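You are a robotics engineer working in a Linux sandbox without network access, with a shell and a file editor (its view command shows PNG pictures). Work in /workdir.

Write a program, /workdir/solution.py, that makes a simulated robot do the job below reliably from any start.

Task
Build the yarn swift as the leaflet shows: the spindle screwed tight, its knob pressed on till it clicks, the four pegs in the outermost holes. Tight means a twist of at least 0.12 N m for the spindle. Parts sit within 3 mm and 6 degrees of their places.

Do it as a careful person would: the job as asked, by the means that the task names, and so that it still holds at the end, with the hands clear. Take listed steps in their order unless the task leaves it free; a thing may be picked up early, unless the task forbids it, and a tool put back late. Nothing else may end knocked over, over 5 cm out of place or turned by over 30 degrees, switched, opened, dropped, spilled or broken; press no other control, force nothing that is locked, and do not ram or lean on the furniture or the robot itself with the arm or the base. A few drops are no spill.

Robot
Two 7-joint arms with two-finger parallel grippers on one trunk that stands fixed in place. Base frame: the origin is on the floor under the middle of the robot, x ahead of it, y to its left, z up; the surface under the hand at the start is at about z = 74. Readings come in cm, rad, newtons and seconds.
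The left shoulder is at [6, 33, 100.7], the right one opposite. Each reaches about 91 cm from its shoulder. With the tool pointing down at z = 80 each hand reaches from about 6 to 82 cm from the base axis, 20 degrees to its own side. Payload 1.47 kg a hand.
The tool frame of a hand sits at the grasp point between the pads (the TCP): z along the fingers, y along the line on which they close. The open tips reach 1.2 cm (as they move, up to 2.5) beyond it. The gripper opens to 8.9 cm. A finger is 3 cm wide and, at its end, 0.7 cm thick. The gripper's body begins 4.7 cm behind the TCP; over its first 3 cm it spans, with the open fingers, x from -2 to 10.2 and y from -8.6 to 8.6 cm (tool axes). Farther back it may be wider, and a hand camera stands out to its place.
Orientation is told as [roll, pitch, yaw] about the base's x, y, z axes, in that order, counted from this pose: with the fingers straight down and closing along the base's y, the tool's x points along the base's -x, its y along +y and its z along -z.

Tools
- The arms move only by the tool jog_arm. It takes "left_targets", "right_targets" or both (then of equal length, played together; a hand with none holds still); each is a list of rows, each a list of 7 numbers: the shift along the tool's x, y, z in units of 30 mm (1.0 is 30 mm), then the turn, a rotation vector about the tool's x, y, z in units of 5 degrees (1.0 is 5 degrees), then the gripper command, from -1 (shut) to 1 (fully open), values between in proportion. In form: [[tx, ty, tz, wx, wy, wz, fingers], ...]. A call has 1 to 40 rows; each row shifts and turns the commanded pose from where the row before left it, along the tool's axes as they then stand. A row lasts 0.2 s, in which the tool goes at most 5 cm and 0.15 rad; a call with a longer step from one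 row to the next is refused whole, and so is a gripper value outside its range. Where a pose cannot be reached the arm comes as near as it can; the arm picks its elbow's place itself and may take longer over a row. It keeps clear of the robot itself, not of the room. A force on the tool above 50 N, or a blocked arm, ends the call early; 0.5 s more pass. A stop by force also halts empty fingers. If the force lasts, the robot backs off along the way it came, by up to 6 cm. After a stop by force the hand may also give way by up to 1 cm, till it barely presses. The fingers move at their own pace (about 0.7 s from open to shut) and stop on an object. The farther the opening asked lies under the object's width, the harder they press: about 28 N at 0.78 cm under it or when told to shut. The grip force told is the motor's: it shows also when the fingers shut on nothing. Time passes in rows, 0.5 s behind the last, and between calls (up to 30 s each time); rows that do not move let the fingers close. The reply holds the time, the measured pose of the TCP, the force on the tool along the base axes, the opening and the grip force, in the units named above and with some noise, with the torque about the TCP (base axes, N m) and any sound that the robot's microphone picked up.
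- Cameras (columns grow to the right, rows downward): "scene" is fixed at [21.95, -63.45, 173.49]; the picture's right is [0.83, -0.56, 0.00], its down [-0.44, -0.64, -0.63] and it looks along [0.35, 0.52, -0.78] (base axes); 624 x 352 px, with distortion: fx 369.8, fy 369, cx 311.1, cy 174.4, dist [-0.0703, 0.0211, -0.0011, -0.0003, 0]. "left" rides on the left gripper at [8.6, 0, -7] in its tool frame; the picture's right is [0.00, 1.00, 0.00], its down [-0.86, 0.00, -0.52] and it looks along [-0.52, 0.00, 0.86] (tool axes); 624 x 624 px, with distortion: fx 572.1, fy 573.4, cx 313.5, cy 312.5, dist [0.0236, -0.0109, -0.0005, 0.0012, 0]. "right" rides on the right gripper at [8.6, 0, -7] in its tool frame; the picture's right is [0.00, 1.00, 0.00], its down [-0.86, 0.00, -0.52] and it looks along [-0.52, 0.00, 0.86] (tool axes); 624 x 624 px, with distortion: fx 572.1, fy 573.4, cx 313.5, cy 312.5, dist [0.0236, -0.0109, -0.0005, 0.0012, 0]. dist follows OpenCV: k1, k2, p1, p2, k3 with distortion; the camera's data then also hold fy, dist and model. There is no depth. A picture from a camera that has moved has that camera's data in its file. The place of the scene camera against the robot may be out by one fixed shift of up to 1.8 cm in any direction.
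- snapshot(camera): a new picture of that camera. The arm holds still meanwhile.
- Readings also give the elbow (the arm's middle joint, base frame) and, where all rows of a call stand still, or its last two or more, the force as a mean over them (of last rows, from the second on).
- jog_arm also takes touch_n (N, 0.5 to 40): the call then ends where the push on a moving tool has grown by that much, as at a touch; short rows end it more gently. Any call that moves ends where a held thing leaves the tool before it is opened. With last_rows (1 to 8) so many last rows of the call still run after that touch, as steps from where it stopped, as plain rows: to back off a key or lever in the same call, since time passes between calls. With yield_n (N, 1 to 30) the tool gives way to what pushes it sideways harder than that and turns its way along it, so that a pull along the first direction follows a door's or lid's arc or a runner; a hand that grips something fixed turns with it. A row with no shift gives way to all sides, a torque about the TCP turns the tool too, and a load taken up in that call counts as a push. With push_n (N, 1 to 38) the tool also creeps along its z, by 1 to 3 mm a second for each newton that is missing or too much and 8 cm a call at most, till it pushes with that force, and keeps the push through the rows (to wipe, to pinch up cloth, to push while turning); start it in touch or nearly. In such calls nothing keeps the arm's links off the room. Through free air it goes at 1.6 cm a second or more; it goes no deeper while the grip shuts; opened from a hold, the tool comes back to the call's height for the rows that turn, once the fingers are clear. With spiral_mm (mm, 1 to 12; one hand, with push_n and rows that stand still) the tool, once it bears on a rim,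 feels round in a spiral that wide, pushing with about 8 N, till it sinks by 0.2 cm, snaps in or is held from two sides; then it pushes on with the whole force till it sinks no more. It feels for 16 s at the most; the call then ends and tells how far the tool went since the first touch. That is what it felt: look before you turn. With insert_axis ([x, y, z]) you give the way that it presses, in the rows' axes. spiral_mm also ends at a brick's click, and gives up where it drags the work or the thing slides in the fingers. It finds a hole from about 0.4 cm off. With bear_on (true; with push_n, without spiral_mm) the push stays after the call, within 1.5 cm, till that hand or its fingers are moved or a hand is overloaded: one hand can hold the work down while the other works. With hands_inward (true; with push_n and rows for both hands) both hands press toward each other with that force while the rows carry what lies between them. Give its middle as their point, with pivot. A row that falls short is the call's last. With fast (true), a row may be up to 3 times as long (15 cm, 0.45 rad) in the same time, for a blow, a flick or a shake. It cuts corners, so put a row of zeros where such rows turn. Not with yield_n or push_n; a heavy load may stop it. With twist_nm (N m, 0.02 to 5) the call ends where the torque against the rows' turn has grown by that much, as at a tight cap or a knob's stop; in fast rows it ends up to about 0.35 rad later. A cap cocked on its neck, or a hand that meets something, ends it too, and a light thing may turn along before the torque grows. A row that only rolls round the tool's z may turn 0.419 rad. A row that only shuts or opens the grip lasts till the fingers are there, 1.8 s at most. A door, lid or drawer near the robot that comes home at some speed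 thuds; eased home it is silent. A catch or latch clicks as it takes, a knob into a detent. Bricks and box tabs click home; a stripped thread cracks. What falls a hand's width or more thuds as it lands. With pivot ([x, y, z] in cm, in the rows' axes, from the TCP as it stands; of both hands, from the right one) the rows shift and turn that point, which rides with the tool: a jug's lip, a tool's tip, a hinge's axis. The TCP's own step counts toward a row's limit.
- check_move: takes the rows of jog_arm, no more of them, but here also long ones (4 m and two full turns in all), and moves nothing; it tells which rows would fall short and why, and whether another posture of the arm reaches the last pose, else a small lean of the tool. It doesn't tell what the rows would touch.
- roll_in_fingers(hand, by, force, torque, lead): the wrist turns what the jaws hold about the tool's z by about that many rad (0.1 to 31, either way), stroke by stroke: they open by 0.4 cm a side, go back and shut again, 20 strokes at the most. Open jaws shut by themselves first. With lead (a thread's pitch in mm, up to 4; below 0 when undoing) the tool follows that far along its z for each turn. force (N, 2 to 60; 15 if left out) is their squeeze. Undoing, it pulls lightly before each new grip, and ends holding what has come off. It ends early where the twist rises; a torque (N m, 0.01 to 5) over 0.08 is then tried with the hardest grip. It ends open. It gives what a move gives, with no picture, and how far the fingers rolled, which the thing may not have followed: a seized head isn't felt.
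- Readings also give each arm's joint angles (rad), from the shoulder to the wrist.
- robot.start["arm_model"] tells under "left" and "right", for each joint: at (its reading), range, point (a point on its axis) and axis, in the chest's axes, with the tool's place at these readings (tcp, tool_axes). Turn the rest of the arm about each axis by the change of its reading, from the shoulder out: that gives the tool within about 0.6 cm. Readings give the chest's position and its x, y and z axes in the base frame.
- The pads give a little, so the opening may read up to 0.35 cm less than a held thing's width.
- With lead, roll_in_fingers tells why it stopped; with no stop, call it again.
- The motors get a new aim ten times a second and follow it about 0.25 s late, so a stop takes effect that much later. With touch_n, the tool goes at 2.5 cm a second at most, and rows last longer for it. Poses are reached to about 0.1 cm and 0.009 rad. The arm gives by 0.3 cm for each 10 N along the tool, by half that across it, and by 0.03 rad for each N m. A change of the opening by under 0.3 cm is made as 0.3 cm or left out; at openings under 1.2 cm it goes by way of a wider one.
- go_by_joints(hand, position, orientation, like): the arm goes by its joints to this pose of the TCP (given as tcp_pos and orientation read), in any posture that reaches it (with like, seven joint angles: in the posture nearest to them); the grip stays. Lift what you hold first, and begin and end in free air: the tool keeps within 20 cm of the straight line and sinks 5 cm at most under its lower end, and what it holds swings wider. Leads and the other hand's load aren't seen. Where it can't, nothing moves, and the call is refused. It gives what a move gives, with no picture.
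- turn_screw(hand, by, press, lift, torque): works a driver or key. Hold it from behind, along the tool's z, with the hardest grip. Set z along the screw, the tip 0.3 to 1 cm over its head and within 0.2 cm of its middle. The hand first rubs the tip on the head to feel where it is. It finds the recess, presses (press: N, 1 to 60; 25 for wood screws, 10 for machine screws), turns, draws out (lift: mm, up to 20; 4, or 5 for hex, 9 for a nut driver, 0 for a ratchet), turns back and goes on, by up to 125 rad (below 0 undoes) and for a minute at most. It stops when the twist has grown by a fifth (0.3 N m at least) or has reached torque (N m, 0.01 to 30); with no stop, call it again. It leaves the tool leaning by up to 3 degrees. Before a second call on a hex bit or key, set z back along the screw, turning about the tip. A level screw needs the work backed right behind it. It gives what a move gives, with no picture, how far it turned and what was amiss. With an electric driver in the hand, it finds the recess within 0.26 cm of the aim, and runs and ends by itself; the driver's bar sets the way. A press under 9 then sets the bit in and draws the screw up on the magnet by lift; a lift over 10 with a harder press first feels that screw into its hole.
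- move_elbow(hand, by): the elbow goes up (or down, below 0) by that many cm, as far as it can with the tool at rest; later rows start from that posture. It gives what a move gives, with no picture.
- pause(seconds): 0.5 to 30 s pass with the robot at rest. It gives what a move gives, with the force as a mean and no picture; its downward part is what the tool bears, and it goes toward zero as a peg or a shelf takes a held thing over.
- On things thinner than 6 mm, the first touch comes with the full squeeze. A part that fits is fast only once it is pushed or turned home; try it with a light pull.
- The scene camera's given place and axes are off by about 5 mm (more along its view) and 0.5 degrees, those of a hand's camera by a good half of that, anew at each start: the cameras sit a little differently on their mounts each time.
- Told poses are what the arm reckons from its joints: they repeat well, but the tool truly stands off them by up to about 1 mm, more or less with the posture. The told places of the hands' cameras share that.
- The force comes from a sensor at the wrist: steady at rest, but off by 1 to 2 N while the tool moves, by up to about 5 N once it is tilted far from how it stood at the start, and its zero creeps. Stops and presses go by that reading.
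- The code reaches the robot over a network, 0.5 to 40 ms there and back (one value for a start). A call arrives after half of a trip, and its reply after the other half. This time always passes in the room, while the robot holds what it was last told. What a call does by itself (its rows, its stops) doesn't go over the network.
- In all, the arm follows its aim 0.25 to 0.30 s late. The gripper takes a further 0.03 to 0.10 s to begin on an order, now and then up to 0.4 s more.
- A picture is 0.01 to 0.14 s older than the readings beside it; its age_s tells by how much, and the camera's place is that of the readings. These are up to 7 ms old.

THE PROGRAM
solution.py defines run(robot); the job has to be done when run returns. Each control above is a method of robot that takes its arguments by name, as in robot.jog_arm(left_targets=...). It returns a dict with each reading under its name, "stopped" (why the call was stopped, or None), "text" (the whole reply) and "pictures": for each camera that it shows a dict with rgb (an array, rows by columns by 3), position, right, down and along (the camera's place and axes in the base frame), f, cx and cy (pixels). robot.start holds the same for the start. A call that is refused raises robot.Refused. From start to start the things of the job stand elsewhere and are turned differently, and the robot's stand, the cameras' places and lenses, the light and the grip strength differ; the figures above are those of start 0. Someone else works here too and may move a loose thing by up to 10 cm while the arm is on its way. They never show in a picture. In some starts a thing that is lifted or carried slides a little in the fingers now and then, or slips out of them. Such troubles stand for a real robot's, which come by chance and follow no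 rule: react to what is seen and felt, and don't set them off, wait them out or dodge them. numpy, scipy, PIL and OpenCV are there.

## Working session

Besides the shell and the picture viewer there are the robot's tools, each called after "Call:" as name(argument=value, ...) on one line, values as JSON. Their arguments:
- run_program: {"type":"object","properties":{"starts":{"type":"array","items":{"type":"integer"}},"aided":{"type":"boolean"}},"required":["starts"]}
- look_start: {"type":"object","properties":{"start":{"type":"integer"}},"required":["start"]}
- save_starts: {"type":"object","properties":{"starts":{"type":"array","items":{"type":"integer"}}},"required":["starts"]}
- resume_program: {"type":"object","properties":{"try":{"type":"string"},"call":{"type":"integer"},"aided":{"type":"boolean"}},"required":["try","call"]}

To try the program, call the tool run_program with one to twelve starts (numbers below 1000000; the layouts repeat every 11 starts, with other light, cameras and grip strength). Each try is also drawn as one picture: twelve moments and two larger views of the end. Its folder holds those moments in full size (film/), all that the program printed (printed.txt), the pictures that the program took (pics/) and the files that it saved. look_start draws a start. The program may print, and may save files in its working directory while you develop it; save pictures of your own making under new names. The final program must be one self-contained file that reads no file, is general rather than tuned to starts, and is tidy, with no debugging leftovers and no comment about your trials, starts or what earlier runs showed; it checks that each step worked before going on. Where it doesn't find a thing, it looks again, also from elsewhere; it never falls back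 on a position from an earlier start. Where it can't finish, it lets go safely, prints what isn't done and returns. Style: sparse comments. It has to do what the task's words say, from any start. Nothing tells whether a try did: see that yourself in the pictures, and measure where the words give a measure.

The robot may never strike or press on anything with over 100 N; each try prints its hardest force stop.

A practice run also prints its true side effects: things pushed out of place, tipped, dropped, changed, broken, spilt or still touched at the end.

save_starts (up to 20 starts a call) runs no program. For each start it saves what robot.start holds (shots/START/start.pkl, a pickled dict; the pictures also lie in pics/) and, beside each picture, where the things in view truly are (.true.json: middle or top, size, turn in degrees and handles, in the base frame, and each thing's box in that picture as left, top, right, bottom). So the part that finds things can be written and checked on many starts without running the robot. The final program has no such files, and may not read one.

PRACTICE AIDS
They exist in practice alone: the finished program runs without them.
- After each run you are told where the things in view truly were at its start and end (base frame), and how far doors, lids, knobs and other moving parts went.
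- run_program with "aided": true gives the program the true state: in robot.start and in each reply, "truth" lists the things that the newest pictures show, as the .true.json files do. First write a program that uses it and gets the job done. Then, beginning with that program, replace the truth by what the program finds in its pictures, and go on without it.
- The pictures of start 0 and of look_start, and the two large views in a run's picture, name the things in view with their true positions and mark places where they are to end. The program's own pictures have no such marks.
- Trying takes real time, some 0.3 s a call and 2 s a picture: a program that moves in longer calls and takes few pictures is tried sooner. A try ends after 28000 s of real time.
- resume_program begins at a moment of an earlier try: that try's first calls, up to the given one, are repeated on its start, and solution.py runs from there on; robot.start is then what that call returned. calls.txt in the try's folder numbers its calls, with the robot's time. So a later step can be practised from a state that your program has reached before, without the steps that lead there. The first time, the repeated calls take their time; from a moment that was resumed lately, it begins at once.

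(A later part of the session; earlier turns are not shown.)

```bash
cd /workdir; ls; ls src dev; wc -l src/*.py; cat src/a_head.py src/b_shapes.py
```

```text
data
dev
pics
runs
shots
solution.py
src
start0
tab.py
v
dev:
base0.py
base1.py
lib.py
m1.py
m10.py
m11.py
m2.py
m3.py
m4.py
m5.py
m6.py
m7.py
m8.py
m9.py
model1.py
mont.py
p1.py
p2.py
p3.py
p4.py
p5.py
pb.py
showlog.py
svshow.py
svshow2.py
t1.py
t2.py
t3.py
t4.py
t5.py
t6.py
t7.py
t8.py
t9.py
vis0.py
zoom.py

src:
a_head.py
b_shapes.py
c_world.py
d_arm.py
e_sight.py
f_find.py
   99 src/a_head.py
  210 src/b_shapes.py
   72 src/c_world.py
  212 src/d_arm.py
  202 src/e_sight.py
  271 src/f_find.py
 1066 total
"""Builds the yarn swift of the leaflet with two arms and their hand cameras. Lengths are in cm."""
import functools
import itertools

import cv2
import numpy as np
from scipy.optimize import linprog
from scipy.spatial.transform import Rotation

DEG = np.pi / 180
X, Y, Z = np.eye(3)
TOOL_DOWN = np.diag([-1.0, 1.0, -1.0])
TABLE, BOARD_TOP = 74.0, 74.9
TABLE_MIDDLE, TABLE_HALF = np.array([65.0, 0.0]), np.array([36.0, 66.0])
OPEN, LINK_RADIUS = 8.9, 6.0
LIKELY, SURE = 0.3, 0.55


# ---------------------------------------------------------------- geometry

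def unit(v):
    return v / np.maximum(np.linalg.norm(v, axis=-1, keepdims=True), 1e-12)


def norm(v):
    return np.linalg.norm(v, axis=-1)


def turn(vector):
    return Rotation.from_rotvec(vector).as_matrix()


def turn_of(matrix):
    return Rotation.from_matrix(matrix).as_rotvec()


def angle(a, b):
    return np.arccos(np.clip(np.sum(unit(a) * unit(b), axis=-1), -1, 1))


def swing(a, b):
    """The shortest turn that takes direction a to b."""
    axis = np.cross(a, b)
    if norm(axis) < 1e-9:
        axis = np.cross(a, X if abs(a[0]) < 0.9 else Y)
    return turn(unit(axis) * angle(a, b))


def wrap(a, period=2 * np.pi):
    return (a + period / 2) % period - period / 2


def heading(yaw):
    return np.array([np.cos(yaw), np.sin(yaw), 0.0])


class Pose:
    def __init__(self, p=(0, 0, 0), R=None):
        self.p = np.array(p, float)
        self.R = np.eye(3) if R is None else np.array(R, float)

    def __matmul__(self, other):
        return Pose(self(other.p), self.R @ other.R)

    def __call__(self, points):
        return np.asarray(points) @ self.R.T + self.p

    def local(self, points):
        return (np.asarray(points) - self.p) @ self.R

    def inv(self):
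        return Pose(-self.R.T @ self.p, self.R.T)

    def moved(self, shift):
        return Pose(self.p + shift, self.R)

    def turned(self, R, about):
        return Pose(about + R @ (self.p - about), R @ self.R)

    def toward(self, other, share):
        return Pose(self.p + share * (other.p - self.p), turn(share * turn_of(other.R @ self.R.T)) @ self.R)

    def gap(self, other):
        return norm(self.p - other.p), norm(turn_of(self.R @ other.R.T))

    @property
    def axis(self):
        return self.R[:, 2]

    @property
    def yaw(self):
        return np.arctan2(self.R[1, 0], self.R[0, 0])


def level(p, yaw=0.0):
    return Pose(p, turn(Z * yaw))


CAMERA = Pose([8.64, 0, -7], turn(-Y * np.arcsin(0.51716)) @ turn(Z * np.pi / 2))


# ---------------------------------------------------------------- shapes

class Solid:
    """A shape made from a flat outline (counter-clockwise), with its edges, skin and distance field."""
    CELL = 0.025

    def __init__(self, outline, paints):
        self.outline = np.array(outline, float)
        count = len(self.outline)
        self.paints = [paints] * count if isinstance(paints, str) else paints
        self.runs = np.roll(self.outline, -1, 0) - self.outline
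        self.normals = unit(self.runs[:, ::-1] * [1, -1])
        before = np.roll(self.normals, 1, 0)
        self.convex = before[:, 0] * self.normals[:, 1] - before[:, 1] * self.normals[:, 0] > 1e-6
        self._edges, self._skin = [], []

    def add_edges(self, points, tangent, one, other, paint):
        rows = np.broadcast_arrays(points, tangent, one, other)
        self._edges.append([r.reshape(-1, 3) for r in rows] + [np.full(rows[0].size // 3, PAINTS.index(paint))])

    def add_skin(self, points, normal, paint):
        rows = np.broadcast_arrays(points, normal)
        self._skin.append([r.reshape(-1, 3) for r in rows] + [np.full(rows[0].size // 3, PAINTS.index(paint))])

    def along(self, i, spacing):
        count = int(np.ceil(norm(self.runs[i]) / spacing))
        return self.outline[i] + self.runs[i] * ((np.arange(count) + 0.5) / count)[:, None]

    def finish(self, outlines):
        self.points, self.tangents, self.one, self.other, self.paint = map(np.concatenate, zip(*self._edges))
        self.skin, self.skin_normals, self.skin_paint = map(np.concatenate, zip(*self._skin))
        self.sharp = np.sum(self.one * self.other, 1) < 0.5
        self.low, self.high = self.points.min(0), self.points.max(0)
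        self.middle, self.radius = (self.low + self.high) / 2, norm(self.high - self.low) / 2
        self.corners = np.array(list(itertools.product(*zip(self.low, self.high))))
        corners = np.concatenate(outlines)
        self.origin = corners.min(0) - 1.5
        mask = np.zeros(np.ceil((corners.max(0) + 1.5 - self.origin) / self.CELL).astype(int)[::-1], np.uint8)
        for outline in outlines:
            cv2.fillPoly(mask, [np.round((outline - self.origin) / self.CELL * 16).astype(np.int32)], 1, shift=4)
        outside, inside = (cv2.distanceTransform(m, cv2.DIST_L2, 5) for m in (1 - mask, mask))
        self.field = (outside - inside + mask) * self.CELL

    def balls(self):
        """Balls (x, y, z, radius) that cover the solid."""
        counts = np.ceil((self.high - self.low) / (0.7 if self.round else 1.1)).astype(int)
        cell = (self.high - self.low) / counts
        centres = self.low + cell * (np.indices(counts).reshape(3, -1).T + 0.5)
        centres = centres[self.distance(centres) < 0.3 * cell.max()]
        return np.c_[centres, np.full(len(centres), 0.7 * cell.max())]

    def flat_distance(self, a, b):
        cell = (np.stack([a, b], -1) - self.origin) / self.CELL
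        near = np.clip(np.round(cell), 0, np.array(self.field.shape[::-1]) - 1).astype(int)
        beyond = np.maximum(norm(cell - near) - 1, 0) * self.CELL
        return self.field[near[..., 1], near[..., 0]] + beyond

    def contour(self, eye, creases=True):
        """Which edge samples may show from the eye, and which of those lie on the silhouette."""
        sight = eye - self.points
        one, other = np.sum(sight * self.one, 1) > 0, np.sum(sight * self.other, 1) > 0
        index = np.flatnonzero((one != other) | (one & self.sharp & creases))
        return index, (one != other)[index]

    def hides(self, points, eye, margin):
        """Whether the solid, grown by margin, lies between the points and the eye."""
        ray = unit(eye - points) + 1e-9
        a, b = (self.low - 0.2 - points) / ray, (self.high + 0.2 - points) / ray
        enter = np.maximum(np.minimum(a, b).max(1), 0.1 + 3 * max(margin, 0))
        leave = np.minimum(np.maximum(a, b).min(1), norm(eye - points))
        hidden = np.zeros(len(points), bool)
        i = np.flatnonzero(leave > enter)
        if len(i):
            steps = enter[i, None] + (leave - enter)[i, None] * np.linspace(0, 1, 20)
            hidden[i] = (self.distance(points[i, None] + ray[i, None] * steps[..., None]) < margin).any(1)
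        return hidden


class Lathe(Solid):
    """An outline of (radius, height) spun about z."""
    round = True

    def __init__(self, outline, paints, facets=48):
        super().__init__(outline, paints)
        phi = np.arange(facets) * 2 * np.pi / facets

        def spin(flat, at):
            flat = np.atleast_2d(flat)[:, None]
            return np.stack(np.broadcast_arrays(flat[..., 0] * np.cos(at), flat[..., 0] * np.sin(at), flat[..., 1]), -1)

        half = np.pi / facets
        for i, (corner, run, normal) in enumerate(zip(self.outline, self.runs, self.normals)):
            if corner[0] > 0 and self.convex[i]:
                at = phi if corner[0] > 0.75 else phi[::2]
                self.add_edges(spin(corner, at), spin([1, 0], at + np.pi / 2), spin(self.normals[i - 1], at),
                               spin(normal, at), self.paints[i])
            if corner[0] + run[0] / 2 > 0:
                self.add_skin(spin(self.along(i, 0.35), phi[::3]), spin(normal, phi[::3]), self.paints[i])
                if abs(run[1]) > 0:
                    self.add_edges(spin(self.along(i, 0.15), phi), spin(unit(run), phi), spin(normal, phi - half),
                                   spin(normal, phi + half), self.paints[i])
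        self.finish([self.outline, self.outline * [-1, 1]])

    def distance(self, points):
        return self.flat_distance(np.hypot(points[..., 0], points[..., 1]), points[..., 2])


class Prism(Solid):
    """An outline in (x, z) drawn out along y, with bores (x, radius, bottom, top) along z."""
    round = False

    def __init__(self, outline, width, paint, bores=(), spacing=0.3):
        super().__init__(outline, paint)
        self.half, self.bores = width / 2, bores

        def lift(flat, y=0.0):
            flat = np.atleast_2d(flat)[:, None]
            return np.stack(np.broadcast_arrays(flat[..., 0], np.atleast_1d(y), flat[..., 1]), -1)

        count = int(np.ceil(width / spacing))
        across = (np.arange(count) + 0.5) * width / count - self.half
        for i, (corner, run, normal) in enumerate(zip(self.outline, self.runs, self.normals)):
            if self.convex[i]:
                self.add_edges(lift(corner, across), Y, lift(self.normals[i - 1]), lift(normal), paint)
            self.add_skin(lift(self.along(i, 2 * spacing), across[::2]), lift(normal), paint)
            for side in (-1, 1):
                self.add_edges(lift(self.along(i, spacing), side * self.half), lift(unit(run)), lift(normal),
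                               side * Y, paint)
                self.add_skin(lift(self.along(i, 2 * spacing) - 0.1 * normal, side * self.half), side * Y, paint)
        out = np.array([heading(a) for a in np.arange(24) * np.pi / 12])
        for x, radius, bottom, top in bores:
            for z, normal in ((bottom, -Z), (top, Z)):
                self.add_edges([x, 0, z] + radius * out, np.cross(Z, out), -out, normal, paint)
        self.finish([self.outline])

    def distance(self, points):
        flat, side = self.flat_distance(points[..., 0], points[..., 2]), np.abs(points[..., 1]) - self.half
        distance = np.hypot(np.maximum(flat, 0), np.maximum(side, 0)) + np.minimum(np.maximum(flat, side), 0)
        for x, radius, _, _ in self.bores:
            distance = np.maximum(distance, radius - np.hypot(points[..., 0] - x, points[..., 1]))
        return distance


def block(length, width, height, paint, bores=(), spacing=0.3):
    outline = [(-length / 2, 0), (length / 2, 0), (length / 2, height), (-length / 2, height)]
    return Prism(outline, width, paint, bores, spacing)


def lap_bar(length, width, height, paint, notch_up, bore, holes=()):
    a, n, h = length / 2, width / 2 + 0.03, height
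    outline = [(-a, 0), (a, 0), (a, h), (n + 0.1, h), (n, h - 0.1), (n, h / 2), (-n, h / 2), (-n, h - 0.1),
               (-n - 0.1, h), (-a, h)]
    if not notch_up:
        outline = [(-x, h - z) for x, z in outline]
    bores = [(0, bore, 0, h / 2) if notch_up else (0, bore, h / 2, h)] + [(x, 0.54, 0, h) for x in holes]
    return Prism(outline, width, paint, bores)


def ring(outer, inner, height, paint):
    return Lathe([(inner, 0), (outer, 0), (outer, height), (inner, height)], paint)


def dome(radius, centre, start, count):
    return [(radius * np.sin(a), centre + radius * np.cos(a)) for a in np.linspace(start, 0, count)]


# The least and the most of log(red / green), log(blue / green) and log brightness against the grey board.
COLOURS = {
    "wood": [(0.15, -0.47, 0.0), (0.29, -0.24, 1.4)],
    "dark": [(0.22, -0.42, -0.9), (0.46, -0.14, 0.5)],
    "blue": [(-0.75, 0.06, -0.9), (-0.3, 0.26, 1.4)],
    "white": [(-0.04, -0.13, 0.45), (0.09, 0.03, 1.4)],
    "yellow": [(0.05, -1.3, 0.0), (0.25, -0.68, 1.4)],
    "green": [(-0.8, -0.65, -0.8), (-0.38, -0.35, 0.9)],
    "pink": [(0.36, 0.05, 0.0), (0.68, 0.22, 1.4)],
    "red": [(0.65, -0.3, -0.6), (1.4, 0.0, 1.2)],
    "grey": [(-0.05, -0.06, -0.6), (0.05, 0.06, 0.35)],
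    "steel": [(-0.06, -0.12, -0.8), (0.1, 0.06, 1.2)],
}
PAINTS = list(COLOURS)
PEG_HOLE, CRANK_HOLE, KNOB_CENTRE = 15.5, 6.0, 0.9 * Z
ARM_HOLES = [side * (PEG_HOLE - 3 * i) for side in (-1, 1) for i in range(3)]
SHAPES = {
    "foot": lap_bar(23, 3.6, 2.4, "dark", True, 0.4),
    "cross foot": lap_bar(23, 3.6, 2.4, "wood", False, 0.45),
    "blue arm": lap_bar(34, 3, 1.8, "blue", True, 0.73, ARM_HOLES),
    "white arm": lap_bar(34, 3, 1.8, "white", False, 0.73, ARM_HOLES + [CRANK_HOLE]),
    "washer": ring(2.07, 0.73, 0.8, "white"),
    "hub disc": ring(1.7, 0.73, 0.8, "yellow"),
    "spindle": Lathe([(0, 0), (0.3, 0), (0.3, 2.0), (1.42, 2.0), (1.5, 2.08), (1.5, 3.22), (1.42, 3.3), (0.69, 3.3),
                      (0.69, 6.55), (0.58, 6.7), (0.45, 6.7), (0.45, 7.55), (0.35, 7.7), (0, 7.7)],
                     ["steel"] * 2 + ["wood"] * 12),
    "knob": Lathe([(0, 1.2), (0.48, 1.2), (0.48, 0)] + dome(1.4, 0.9, 2.27, 10), "green"),
    "peg": Lathe([(0, 0), (0.38, 0), (0.5, 0.15), (0.5, 1.5), (1.2, 1.5), (1.2, 1.9), (0.65, 2.45)]
                 + dome(1.0, 8.6, 2.43, 9), ["wood"] * 7 + ["pink"] * 9),
    "crank pin": Lathe([(0, 0), (0.38, 0), (0.5, 0.15), (0.5, 1.5), (0.9, 1.5), (0.9, 2.1), (0.4, 2.1), (0.4, 6.05),
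                        (0.3, 6.2), (0, 6.2)], "wood"),
    "crank grip": Lathe([(0.46, 0), (0.8, 0), (1.05, 0.8), (1.05, 2.8), (0.8, 3.6), (0.46, 3.6)], "red"),
    "board": Prism([(-17, -1), (17, -1), (17, 0.9), (-17, 0.9)], 82, "grey", spacing=1.0),
    "long rack": block(22.5, 3.55, 2, "dark", [(x, 0.54, 0, 2) for x in (-9.45, -3.15, 3.15, 9.45)]),
    "short rack": block(10.9, 3.55, 2, "dark", [(3.75, 0.54, 0, 2), (-3.75, 0.45, 0, 2)]),
    "rail": block(4.8, 1, 0.6, "dark"),
    "dowel": Lathe([(0, 0), (0.35, 0), (0.35, 1.1), (0, 1.1)], "dark"),
    "leaflet": Prism([(0, 0), (19.3, 0), (14, 26.5), (13.5, 26.5)], 42, "white", spacing=1.0),
}
FIXTURES = [("long rack", 10.5, -27.45, 90), ("short rack", 10, 23.75, 90), ("dowel", 10, 35.4, 0)]
FIXTURES += [("rail", -1.5, y, 0) for y in (-17.2, -19.8, -26.4, -28.6)]
```

```bash
cd /workdir; cat src/c_world.py src/d_arm.py
```

```text
# ---------------------------------------------------------------- things and room

class Trouble(Exception):
    """A step did not go as planned; the message tells what was seen or felt."""


class Thing:
    def __init__(self, kind, pose, loose=True, shape=None):
        self.kind, self.shape, self.pose, self.loose = kind, shape or SHAPES[kind], pose, loose

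    def at(self, pose):
        return Thing(self.kind, pose, self.loose)

    @property
    def middle(self):
        return self.pose(self.shape.middle)


def clearance(centres, radii, things, cap=2.0):
    """The least gap between each set of balls (centres [..., ball, 3]) and the things or the table."""
    radii = np.broadcast_to(radii, centres.shape[:-1])
    gap = np.minimum(centres[..., 2] - TABLE - radii, cap)
    flat = centres.reshape(-1, 3)
    low, high = flat.min(0) - radii.max() - cap, flat.max(0) + radii.max() + cap
    for thing in things:
        box = thing.pose(thing.shape.corners)
        if (box.min(0) > high).any() or (box.max(0) < low).any():
            continue
        near = centres[..., 2] - radii - box[:, 2].max() < gap
        local = thing.pose.local(centres[near])
        gap[near] = np.minimum(gap[near], thing.shape.distance(local) - radii[near])
    return gap.min(-1)


def finger_reach(width):
    """How far the fingertips stand beyond the TCP."""
    return np.sqrt(5.5 ** 2 - (width / 2 - 0.9) ** 2) - 2.94


@functools.lru_cache(None)
def hand_balls(width):
    """Balls (x, y, z, radius) that cover the hand in the tool frame; the fingers' come first."""
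    y, z = width / 2, finger_reach(width)
    finger = [(x, y + 0.35, z - back, 0.35) for x in (-1.22, -0.6, 0, 0.6, 1.22) for back in np.arange(0.33, 4, 0.57)]
    finger += [(x, y + 0.95, z - back, 0.45) for x in (-0.4, 0.4) for back in (1.4, 2.1, 2.8, 3.5, 4.2)]
    hinge = np.array([y + 1.0, z - 4.8])
    knuckle = np.array([np.interp(width, [0, 4.4, 8.9], at) for at in ([4.7, 6.4, 8.0], [-4.3, -5.3, -6.8])])
    finger += [(x, *(hinge + share * ([2.0, -6.8] - hinge)), 0.7) for x in (-0.9, 0.9) for share in (0, 0.4)]
    finger += [(0, *(hinge + share * (knuckle - hinge)), 1.1) for share in (0.4, 0.7, 1)]
    body = [(x, y, -6.1, 1.7) for x in (-1.1, 1.1) for y in (-4.1, -2, 0, 2, 4.1)]
    body += [(0, y, -9.6, 3.5) for y in (-2.7, 0, 2.7)] + [(0, y, -13.8, 4.2) for y in (-1.9, 1.9)]
    body += [(0, 0, z, 4.7) for z in (-17.5, -21.5, -25.5)]
    body += [(9.0, 0, -8.1, 2.7), (6.3, 0, -10.0, 1.4), (4.5, 0, -11.2, 1.4), (-4.3, 0, -10.2, 2.9)]
    finger = np.array(finger)
    return np.concatenate([finger, finger * [1, -1, 1, 1], body])


def placed(balls, p, R):
    """The centres of balls that ride with many tool poses."""
    return p[:, None] + balls[..., :3] @ R.transpose(0, 2, 1)


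def stack(poses):
    return np.array([pose.p for pose in poses]), np.array([pose.R for pose in poses])


def line(start, end, step=1.0, step_turn=0.08):
    distance, twist = start.gap(end)
    count = int(max(1, np.ceil(distance / step), np.ceil(twist / step_turn)))
    return [start.toward(end, (i + 1) / count) for i in range(count)]


# ---------------------------------------------------------------- arms

class Chain:
    """The kinematics of one arm, for many postures at once."""

    def __init__(self, model, chest):
        self.at = np.array(model["at"])
        self.low, self.high = np.array(model["range"]).T + [[0.12], [-0.12]]
        self.low[3] = 0.72
        self.points, self.axes = chest(model["point"]), unit(np.array(model["axis"])) @ chest.R.T
        self.tool = chest @ Pose(model["tcp"], turn(turn_of(np.array(model["tool_axes"]).T)))
        self.cross = np.array([np.cross(np.eye(3), axis) for axis in self.axes])
        self.shoulder = self.points[1]

    def forward(self, q):
        R, shift, points, axes = np.tile(np.eye(3), (len(q), 1, 1)), 0, [], []
        for change, point, axis, cross in zip((q - self.at).T[..., None, None], self.points, self.axes, self.cross):
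            points.append(R @ point + shift)
            axes.append(R @ axis)
            R = R @ (np.eye(3) + np.sin(change) * cross + (1 - np.cos(change)) * (cross @ cross))
            shift = points[-1] - R @ point
        return R @ self.tool.p + shift, R @ self.tool.R, np.stack(points, 1), np.stack(axes, 1)

    def rough(self, p, R):
        """The wrist's place from the shoulder and the last joint's angle, roughly, with the elbow up."""
        z = R[..., 2]
        back = p - 24.7 * z - self.shoulder
        outward = unit(back * [1, 1, 0]) + 0.2 * Z
        outward = unit(outward - z * np.sum(outward * z, -1, keepdims=True))
        return back - 7.6 * outward, np.arctan2(-np.sum(outward * R[..., 1], -1), np.sum(outward * R[..., 0], -1))

    def solve(self, p, R, seed=None):
        """Elbow-up joint angles for tool poses, and by how much they miss (cm)."""
        wrist, roll = self.rough(p, R)
        q = np.tile([0, 0.6, 0, 1.4, 0, 1.0, 0] if seed is None else seed, (len(p), 1))
        if seed is None:
            q[:, 0], q[:, 6] = np.arctan2(wrist[:, 1], wrist[:, 0]) * np.sign(self.axes[0, 2]), roll * self.roll_sign
        ease = np.array([1, 1, 0.3, 1, 1, 1, 1])
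        for _ in range(24):
            q = np.clip(q, self.low, self.high)
            at, frame, points, axes = self.forward(q)
            error = np.hstack([(p - at) / 30, np.cross(frame, R, axis=1).sum(2) / 2])
            J = np.concatenate([np.cross(axes, at[:, None] - points) / 30, axes], 2) * ease[:, None]
            step = ease * (J @ np.linalg.solve(J.transpose(0, 2, 1) @ J + 0.002 * np.eye(6), error[..., None]))[..., 0]
            q = q + step / np.maximum(1, np.abs(step).max(1, keepdims=True) / 0.4)
        return np.clip(q, self.low, self.high), 30 * norm(error) + 30 * (np.sum(frame * R, (1, 2)) < 2)

    @property
    def roll_sign(self):
        return np.sign(self.axes[6] @ self.tool.axis)

    def link_balls(self, q):
        """The centres of balls of LINK_RADIUS that cover the wrist and the forearm."""
        points = self.forward(q)[2]
        return np.stack([points[:, 5] + share * (points[:, 3] - points[:, 5]) for share in (0, 0.25, 0.5, 1)], 1)


class Arm:
    def __init__(self, cell, name):
        self.cell, self.name, self.side = cell, name, 1 if name == "left" else -1
        start = cell.reading
        chest = Pose(start["chest position"], turn(turn_of(np.array(start["chest axes"]).T)))
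        self.chain = Chain(start["arm_model"][name], chest)
        self.opening, self.mount, self.tint = OPEN, CAMERA, np.ones(3)
        self.held = self.hold = None

    def read(self, key):
        return np.array(self.cell.reading[f"{self.name}_{key}"], float)

    @property
    def pose(self):
        return Pose(self.read("tcp_pos"), Rotation.from_euler("xyz", self.read("orientation")).as_matrix() @ TOOL_DOWN)

    @property
    def width(self):
        return round(float(np.clip(self.read("width"), 0, OPEN)), 1)

    def call(self, control, **arguments):
        try:
            self.cell.reading = getattr(self.cell.robot, control)(**arguments)
        except self.cell.robot.Refused as refusal:
            raise Trouble(f"the robot refused {control}: {refusal}") from None
        if self.held:
            self.held.pose = self.pose @ self.hold
        return self.cell.reading["stopped"]

    def rows(self, path, still=0):
        grip = float(np.clip(2 * self.opening / OPEN - 1, -1, 1))
        steps = [a.inv() @ b for a, b in zip([self.pose] + path, path)] + [Pose()] * still
        return [[*map(float, step.p / 3), *map(float, turn_of(step.R) / (5 * DEG)), grip] for step in steps]

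    def follow(self, path, still=0, **options):
        """Runs through the poses; returns why it stopped early, if it did."""
        rows, hold = self.rows(path, still), self.held and self.width
        for i in range(0, len(rows), 40):
            stopped = self.call("jog_arm", **{f"{self.name}_targets": rows[i:i + 40]}, **options)
            if hold and self.width < hold - 0.7:
                kind, self.held = self.held.kind, None
                raise Trouble(f"the {kind} left the fingers")
            if stopped:
                return stopped
            aim = path[min(i + 39, len(path) - 1)] if path else self.pose
            if "push_n" not in options and self.pose.gap(aim) @ np.array([1, 10]) > 1.6:
                raise Trouble(f"the {self.name} arm fell short of its way")
        return None

    def run(self, path, still=0):
        stopped = self.follow(path, still)
        if stopped:
            raise Trouble(stopped)

    def feel(self, goal, force=4.0, step=0.4):
        """Goes straight to the goal; returns whether a touch ended the way."""
        return bool(self.follow(line(self.pose, goal, step, 0.04), touch_n=force))

    def settle(self, goal, within=0.04):
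        for _ in range(4):
            self.run(line(self.pose, goal, 1.5), still=2)
            distance, twist = self.pose.gap(goal)
            if distance < within and twist < 0.006:
                break

    def fingers(self, opening):
        self.opening = opening
        return self.follow([], still=2)

    def balls(self, width=None):
        balls = hand_balls(self.width if width is None else width)
        if self.held:
            own = self.held.shape.balls
            balls = np.concatenate([balls, np.c_[self.hold(own[:, :3]), own[:, 3]]])
        return balls

    def room(self, path, things, width=None, cap=2.0):
        balls = self.balls(width)
        return clearance(placed(balls, *stack(path)), balls[:, 3], things, cap)

    def reaches(self, poses, things=()):
        q, miss = self.chain.solve(*stack(poses))
        return (miss < 0.1) & (clearance(self.chain.link_balls(q), LINK_RADIUS, things) > 0)

    def way(self, goal, things, width):
        """A free way to the goal: up as far as needed, across by the joints, and down."""
        start, chain = self.pose, self.chain
        wanted = np.minimum(self.room([start, goal], things, width) - 0.15, 1.5)
        direct = line(start, goal, 1.0)
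        if start.gap(goal) @ np.array([1, 30]) < 20 and self.reaches(direct).all():
            if self.room(direct, things, width).min() > wanted.min():
                return line(start, goal, 2.5)
        now = self.read("joint angles")
        for height in np.arange(min(start.p[2], goal.p[2]) + 1, 116, 2.5):
            up, down = (pose.moved(Z * max(height - pose.p[2], 0)) for pose in (start, goal))
            a = chain.solve(*stack([up]), seed=now)[0][0]
            b = chain.solve(*stack([down]), seed=chain.solve(*stack([goal]))[0][0])[0][0]
            q = a + np.linspace(0, 1, int(np.abs(b - a).max() / 0.02) + 2)[:, None] * (b - a)
            across = [Pose(p, R) for p, R in zip(*chain.forward(q)[:2])]
            rise, fall = line(start, across[0]), line(across[-1], goal)
            if (self.room(across, things, width).min() > 1.5 and self.room(rise, things, width).min() > wanted[0]
                    and self.room(fall, things, width).min() > wanted[1]
                    and clearance(chain.link_balls(q), LINK_RADIUS, things).min() > 0):
                pace = 2.5 if self.held else 3.5
                return (line(start, across[0], 2.0) + thin(across, pace) + line(across[-1], goal, 2.0))
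        raise Trouble(f"no free way for the {self.name} hand")

    def travel(self, goal, opening=None):
        """Goes to a pose in free air and comes to rest there."""
        self.cell.make_way_for(self)
        self.glide(goal, opening)

    def glide(self, goal, opening=None):
        things = [thing for thing in self.cell.things if thing is not self.held]
        if opening is not None and not self.held:
            if self.room([self.pose], things, round(opening, 1))[0] > 0.5:
                self.opening = opening
        width = self.width if self.held else round(max(self.opening, self.width), 1)
        self.run(self.way(goal, things, width), still=3)
        if opening is not None and abs(opening - self.opening) > 0.05 and not self.held:
            self.fingers(opening)
        elbow = self.chain.forward(self.chain.solve(*stack([goal]))[0])[2][0, 3]
        if norm(self.read("elbow") - elbow) > 8 and self.read("elbow")[2] < elbow[2] - 1:
            self.call("move_elbow", hand=self.name, by=float(elbow[2] - self.read("elbow")[2]))
            self.run(line(self.pose, goal), still=3)

    def jump(self, goal):
        """Goes by the joints into the elbow-up posture at a pose high above the table."""
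        self.call("go_by_joints", hand=self.name, position=goal.p.tolist(),
                  orientation=Rotation.from_matrix(goal.R @ TOOL_DOWN).as_euler("xyz").tolist(),
                  like=self.chain.solve(*stack([goal]))[0][0].tolist())

    @property
    def rest(self):
        return Pose([50, 58 * self.side, 103], tool_axes(np.pi + 0.5 * self.side))

    def snapshot(self):
        picture = self.cell.robot.snapshot(camera=self.name)["pictures"][self.name]
        return View(picture, self.mount, float(self.read("width")), self.tint)


def tool_axes(yaw, lean=0.0):
    return turn(Z * yaw) @ turn(Y * lean) @ TOOL_DOWN


def thin(path, step):
    """As few of the poses as make rows of the given pace."""
    kept = [path[0]]
    for pose, following in zip(path[1:], path[2:]):
        distance, twist = kept[-1].gap(following)
        if distance > step or twist > 0.04 * step:
            kept.append(pose)
    return kept[1:] + path[-1:]
```

```bash
cd /workdir; cat src/e_sight.py
```

```text
# ---------------------------------------------------------------- pictures

def sample(image, uv):
    flat = np.asarray(uv, np.float32).reshape(-1, 2)
    grid = np.concatenate([flat, np.zeros((1024 - len(flat) % 1024, 2), np.float32)]).reshape(-1, 1024, 2)
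    values = cv2.remap(image, grid, None, cv2.INTER_LINEAR, borderMode=cv2.BORDER_REPLICATE)
    return values.reshape(-1, *image.shape[2:])[:len(flat)].reshape(*uv.shape[:-1], *image.shape[2:])


def disc(radius):
    return cv2.getStructuringElement(cv2.MORPH_ELLIPSE, (2 * radius + 1,) * 2)


def likeness(colours, paint):
    """How well white-balanced colours go with paints (by index), from 0 to 1."""
    red, green, blue = np.moveaxis(np.log(colours + 6), -1, 0)
    traits = np.stack([red - green, blue - green, np.maximum(np.maximum(red, green), blue) - np.log(106)], -1)
    low, high = np.moveaxis(np.float32(list(COLOURS.values()))[paint], -2, 0)
    off = np.maximum(np.maximum(low - traits, traits - high), 0) / np.float32([0.06, 0.06, 0.15])
    return np.exp(-0.5 * np.sum(off ** 2, -1))


class View:
    """A hand camera's picture, freed of distortion and colour cast."""

    def __init__(self, picture, mount, width, tint):
        axes = np.array([picture[key] for key in ("right", "down", "along")]).T
        self.tool = Pose(picture["position"], turn(turn_of(axes))) @ CAMERA.inv()
        self.focal = np.array([picture["f"], picture.get("fy", picture["f"])])
        self.centre = np.array([picture["cx"], picture["cy"]])
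        self.size, self.width = np.array(picture["rgb"].shape[1::-1]), width
        lens = np.r_[np.c_[np.diag(self.focal), self.centre], [Z]]
        maps = cv2.initUndistortRectifyMap(lens, np.array(picture.get("dist", np.zeros(5))), None, lens,
                                           self.size.tolist(), cv2.CV_32FC1)
        image = cv2.remap(np.float32(picture["rgb"]), *maps, cv2.INTER_LINEAR, borderMode=cv2.BORDER_REPLICATE)
        self.image = cv2.GaussianBlur(image, (0, 0), 0.8) / np.float32(tint)
        self.pose, self.paints = self.tool @ mount, {}
        self.open = np.zeros(self.size[::-1], np.uint8)
        self.open[7:-7, 7:-7] = 1
        balls = hand_balls(round(self.width, 1))
        centres, radii = self.tool(balls[balls[:, 2] > -5, :3]), balls[balls[:, 2] > -5, 3]
        for uv, radius in zip(self.pixels(centres), radii * self.focal[0] / self.pose.local(centres)[:, 2]):
            cv2.circle(self.open, np.round(uv).astype(int), int(1.1 * radius), 0, -1)
        self.open = cv2.morphologyEx(self.open, cv2.MORPH_OPEN, disc(12))

    def pixels(self, points):
        local = self.pose.local(points)
        return local[..., :2] / np.maximum(local[..., 2:], 0.5) * self.focal + self.centre

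    def rays(self, uv):
        return np.c_[(uv - self.centre) / self.focal, np.ones(len(uv))] @ self.pose.R.T

    def on_level(self, uv, height):
        rays = self.rays(uv)
        return self.pose.p + rays * ((height - self.pose.p[2]) / np.minimum(rays[:, 2], -0.05))[:, None]

    def paint(self, index):
        if index not in self.paints:
            self.paints[index] = cv2.resize(np.uint8(255 * likeness(self.image[::2, ::2], index)), self.size.tolist())
        return self.paints[index]

    def cells(self, uv):
        """Index arrays (row, column) for pixel places."""
        return tuple(np.moveaxis(np.clip(uv + 0.5, 0, self.size - 1).astype(int), -1, 0)[::-1])

    def silhouettes(self, things):
        mask = np.zeros_like(self.open)
        for thing in things:
            uv = self.pixels(thing.pose(thing.shape.points))
            cv2.fillConvexPoly(mask, cv2.convexHull(np.round(uv).astype(np.int32)), 1)
        return mask

    def spread_edges(self):
        """For eight directions, how near a clear edge of that direction is (0 to 255)."""
        gx, gy = (cv2.Sobel(self.image, cv2.CV_32F, *order, scale=1 / 8) for order in ((1, 0), (0, 1)))
        a, b = np.sum(gx * gx - gy * gy, -1), np.sum(2 * gx * gy, -1)
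        strength, direction = np.clip((np.hypot(a, b) ** 0.5 - 4) / 6, 0, 1) * self.open, np.arctan2(b, a) / 2
        layers = [np.uint8(255 * strength * (np.abs(wrap(direction - i * np.pi / 8, np.pi)) < 0.33)) for i in range(8)]
        return np.array([cv2.blur(cv2.dilate(layer, disc(3)), (5, 5)) for layer in layers])

    def outline(self, thing, others=(), hand=True):
        """The thing's edge samples that show: index, silhouette flag, pixel place and outward normal."""
        shape, pose, eye = thing.shape, thing.pose, self.pose.p
        index, rim = shape.contour(pose.local(eye))
        points = pose(shape.points[index])
        uv = self.pixels(points)
        shown = self.open[self.cells(uv)] > 0 if hand else ((uv > 8) & (uv < self.size - 9)).all(1)
        shown &= (points[:, 2] > TABLE - 0.8) | (thing.kind != "board")
        shown[shown] = self.unhidden(points[shown], thing, others)
        index, rim, points, uv = index[shown], rim[shown], points[shown], uv[shown]
        normal = unit(self.pixels(points + 0.02 * shape.tangents[index] @ pose.R.T) - uv)[:, ::-1] * [1, -1]
        outward = self.pixels(points + 0.02 * (shape.one[index] + shape.other[index]) @ pose.R.T) - uv
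        return index, rim, uv, normal * np.where(np.sum(normal * outward, 1) < 0, -1, 1)[:, None]

    def faces(self, thing, others=()):
        """The index of the thing's skin samples that show."""
        points = thing.pose(thing.shape.skin)
        facing = np.sum(unit(self.pose.p - points) * (thing.shape.skin_normals @ thing.pose.R.T), 1) > 0.45
        index = np.flatnonzero(facing & (self.open[self.cells(self.pixels(points))] > 0))
        return index[self.unhidden(points[index], thing, others)]

    def unhidden(self, points, thing, others):
        shown, eye = np.ones(len(points), bool), self.pose.p
        for other in [] if others is None else [thing] + [other for other in others if other is not thing]:
            a, b = other.middle - eye, thing.middle - eye
            if shown.any() and angle(a, b) < 1.3 * (other.shape.radius / norm(a) + thing.shape.radius / norm(b)):
                shown[shown] = ~other.shape.hides(other.pose.local(points[shown]), other.pose.local(eye),
                                                  -0.04 if other is thing else 0.0)
        return shown

    def nearest_edges(self, uv, normal, reach, paint=None):
        """Along each normal, the offset of the likeliest edge within reach, and how clear that edge is."""
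        steps = np.arange(-reach - 3, reach + 4)
        places = uv[:, None] + normal[:, None] * steps[:, None]
        colours = sum(sample(self.image, places + side * normal[:, None, ::-1] * [1, -1]) for side in (-1.5, 0, 1.5)) / 3
        slope = norm(colours[:, 2:] - colours[:, :-2])[:, 1:-1] / 2
        before, here, after, offsets = slope[:, :-2], slope[:, 1:-1], slope[:, 2:], steps[3:-3]
        clear = np.where((here >= before) & (here > after), np.maximum(here - 2.5, 0) / (here + 5), 0)
        if paint is not None:
            own = likeness(colours, paint[:, None])
            clear = clear * np.where(paint[:, None] < 0, 1, (0.2 + 0.8 * own[:, :-6]) * (1 - 0.4 * own[:, 6:]))
        best = np.arange(len(uv)), np.argmax(clear * np.exp(-(offsets / reach) ** 2), 1)
        bend = np.minimum(before[best] - 2 * here[best] + after[best], -1e-6)
        return offsets[best[1]] + np.clip(0.5 * (before[best] - after[best]) / bend, -0.5, 0.5), clear[best]


def align(pairs, slack, frame, reaches, others=(), hand=True):
    """Moves the things of (thing, view) pairs as one body onto the pictures' edges.

    slack: how far the body may be off along and about the axes of frame. Returns the motion.
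    """
    things, moved = list({id(thing): thing for thing, _ in pairs}.values()), Pose()
    for reach in reaches:
        matches = []
        for thing, view in pairs:
            index, rim, uv, normal = view.outline(thing, others, hand)
            if len(index) > 2:
                offset, clear = view.nearest_edges(uv, normal, reach, np.where(rim, thing.shape.paint[index], -1))
                matches.append((thing, view, index, uv + normal * offset[:, None], normal, clear * (0.4 + 0.6 * rim)))
        for _ in range(3):
            off = frame.inv() @ moved @ frame
            stiffness = np.diag(np.array(slack, float) ** -2)
            pull = -stiffness @ np.r_[off.p, turn_of(off.R)]
            for thing, view, index, goal, normal, weight in matches:
                points = thing.pose(thing.shape.points[index])
                miss, local = np.sum(normal * (goal - view.pixels(points)), 1), view.pose.local(points)
                slope = np.c_[normal, -np.sum(normal * local[:, :2], 1) / local[:, 2]] * view.focal[0] / local[:, 2:]
                slope = slope @ view.pose.R.T @ frame.R
                J = np.c_[slope, np.cross(frame.local(points) - off.p, slope)]
                weight = weight / (1 + (3 * miss / reach) ** 2) ** 2 / reach ** 2
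                stiffness, pull = stiffness + J.T @ (J * weight[:, None]), pull + J.T @ (weight * miss)
            step = np.linalg.solve(stiffness, pull)
            change = frame @ Pose(off.p + step[:3], turn(step[3:]) @ off.R) @ frame.inv() @ moved.inv()
            moved = change @ moved
            for thing in things:
                thing.pose = change @ thing.pose
    return moved


def fit(things, views, slack, reaches=(10, 6, 4, 3), others=(), frame=None):
    frame = frame or Pose(things[0].middle)
    return align(list(itertools.product(things, views)), slack, frame, reaches, others)


class FingerEdges:
    """The straight edges of both fingertips that the hand's camera sees, at one opening."""

    def __init__(self, width):
        y, z = width / 2 - 0.0015 * (width - 4), finger_reach(width)
        ends = np.array([[(-1.452, 0, -0.7), (-1.452, 0, -1.9)], [(-1.1, 0, -0.22), (1.0, 0, -0.22)],
                         [(1.521, 0.35, -0.256), (1.521, 0.585, -0.256)], [(1.601, 0.685, -0.6), (1.601, 0.685, -1.5)]])
        ends = np.concatenate([(ends + [0, y, z]) * [1, side, 1] for side in (-1, 1)])
        self.points = np.concatenate([np.linspace(*pair, 12) for pair in ends])
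        self.tangents = self.one = self.other = np.repeat(unit(ends[:, 1] - ends[:, 0]), 12, 0)
        self.paint, self.middle, self.radius = np.full(len(self.points), -1), np.zeros(3), 0.0

    def contour(self, eye):
        return np.arange(len(self.points)), np.ones(len(self.points), bool)


def camera_mount(views):
    """Where the camera sits on the hand, from pictures of the fingers at several openings."""
    pairs = [(Thing(None, CAMERA.inv(), shape=FingerEdges(view.width)), view) for view in views]
    shifts = np.array(list(itertools.product(np.arange(-0.7, 0.71, 0.05), repeat=2))) @ np.eye(3)[:2]
    shifts = np.concatenate([shifts + depth * Z for depth in np.arange(-1.2, 1.21, 0.15)])
    hits = 0
    for fingers, view in pairs:
        view.pose, view.open = Pose(), np.ones_like(view.open)
        index, _, _, normal = view.outline(fingers, hand=False)
        uv = view.pixels(fingers.pose(fingers.shape.points[index]) + shifts[:, None])
        hits = hits + view.spread_edges[(directions(normal), *view.cells(uv))].sum(1)
    for fingers, _ in pairs:
        fingers.pose = fingers.pose.moved(shifts[np.argmax(hits)])
    align(pairs, [1, 1, 1, 0.02, 0.02, 0.02], Pose(), (8, 5, 3, 3, 2), hand=False)
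    return pairs[0][0].pose.inv()


def directions(normal):
    return np.round(np.arctan2(normal[:, 1], normal[:, 0]) / (np.pi / 8)).astype(int) % 8
```

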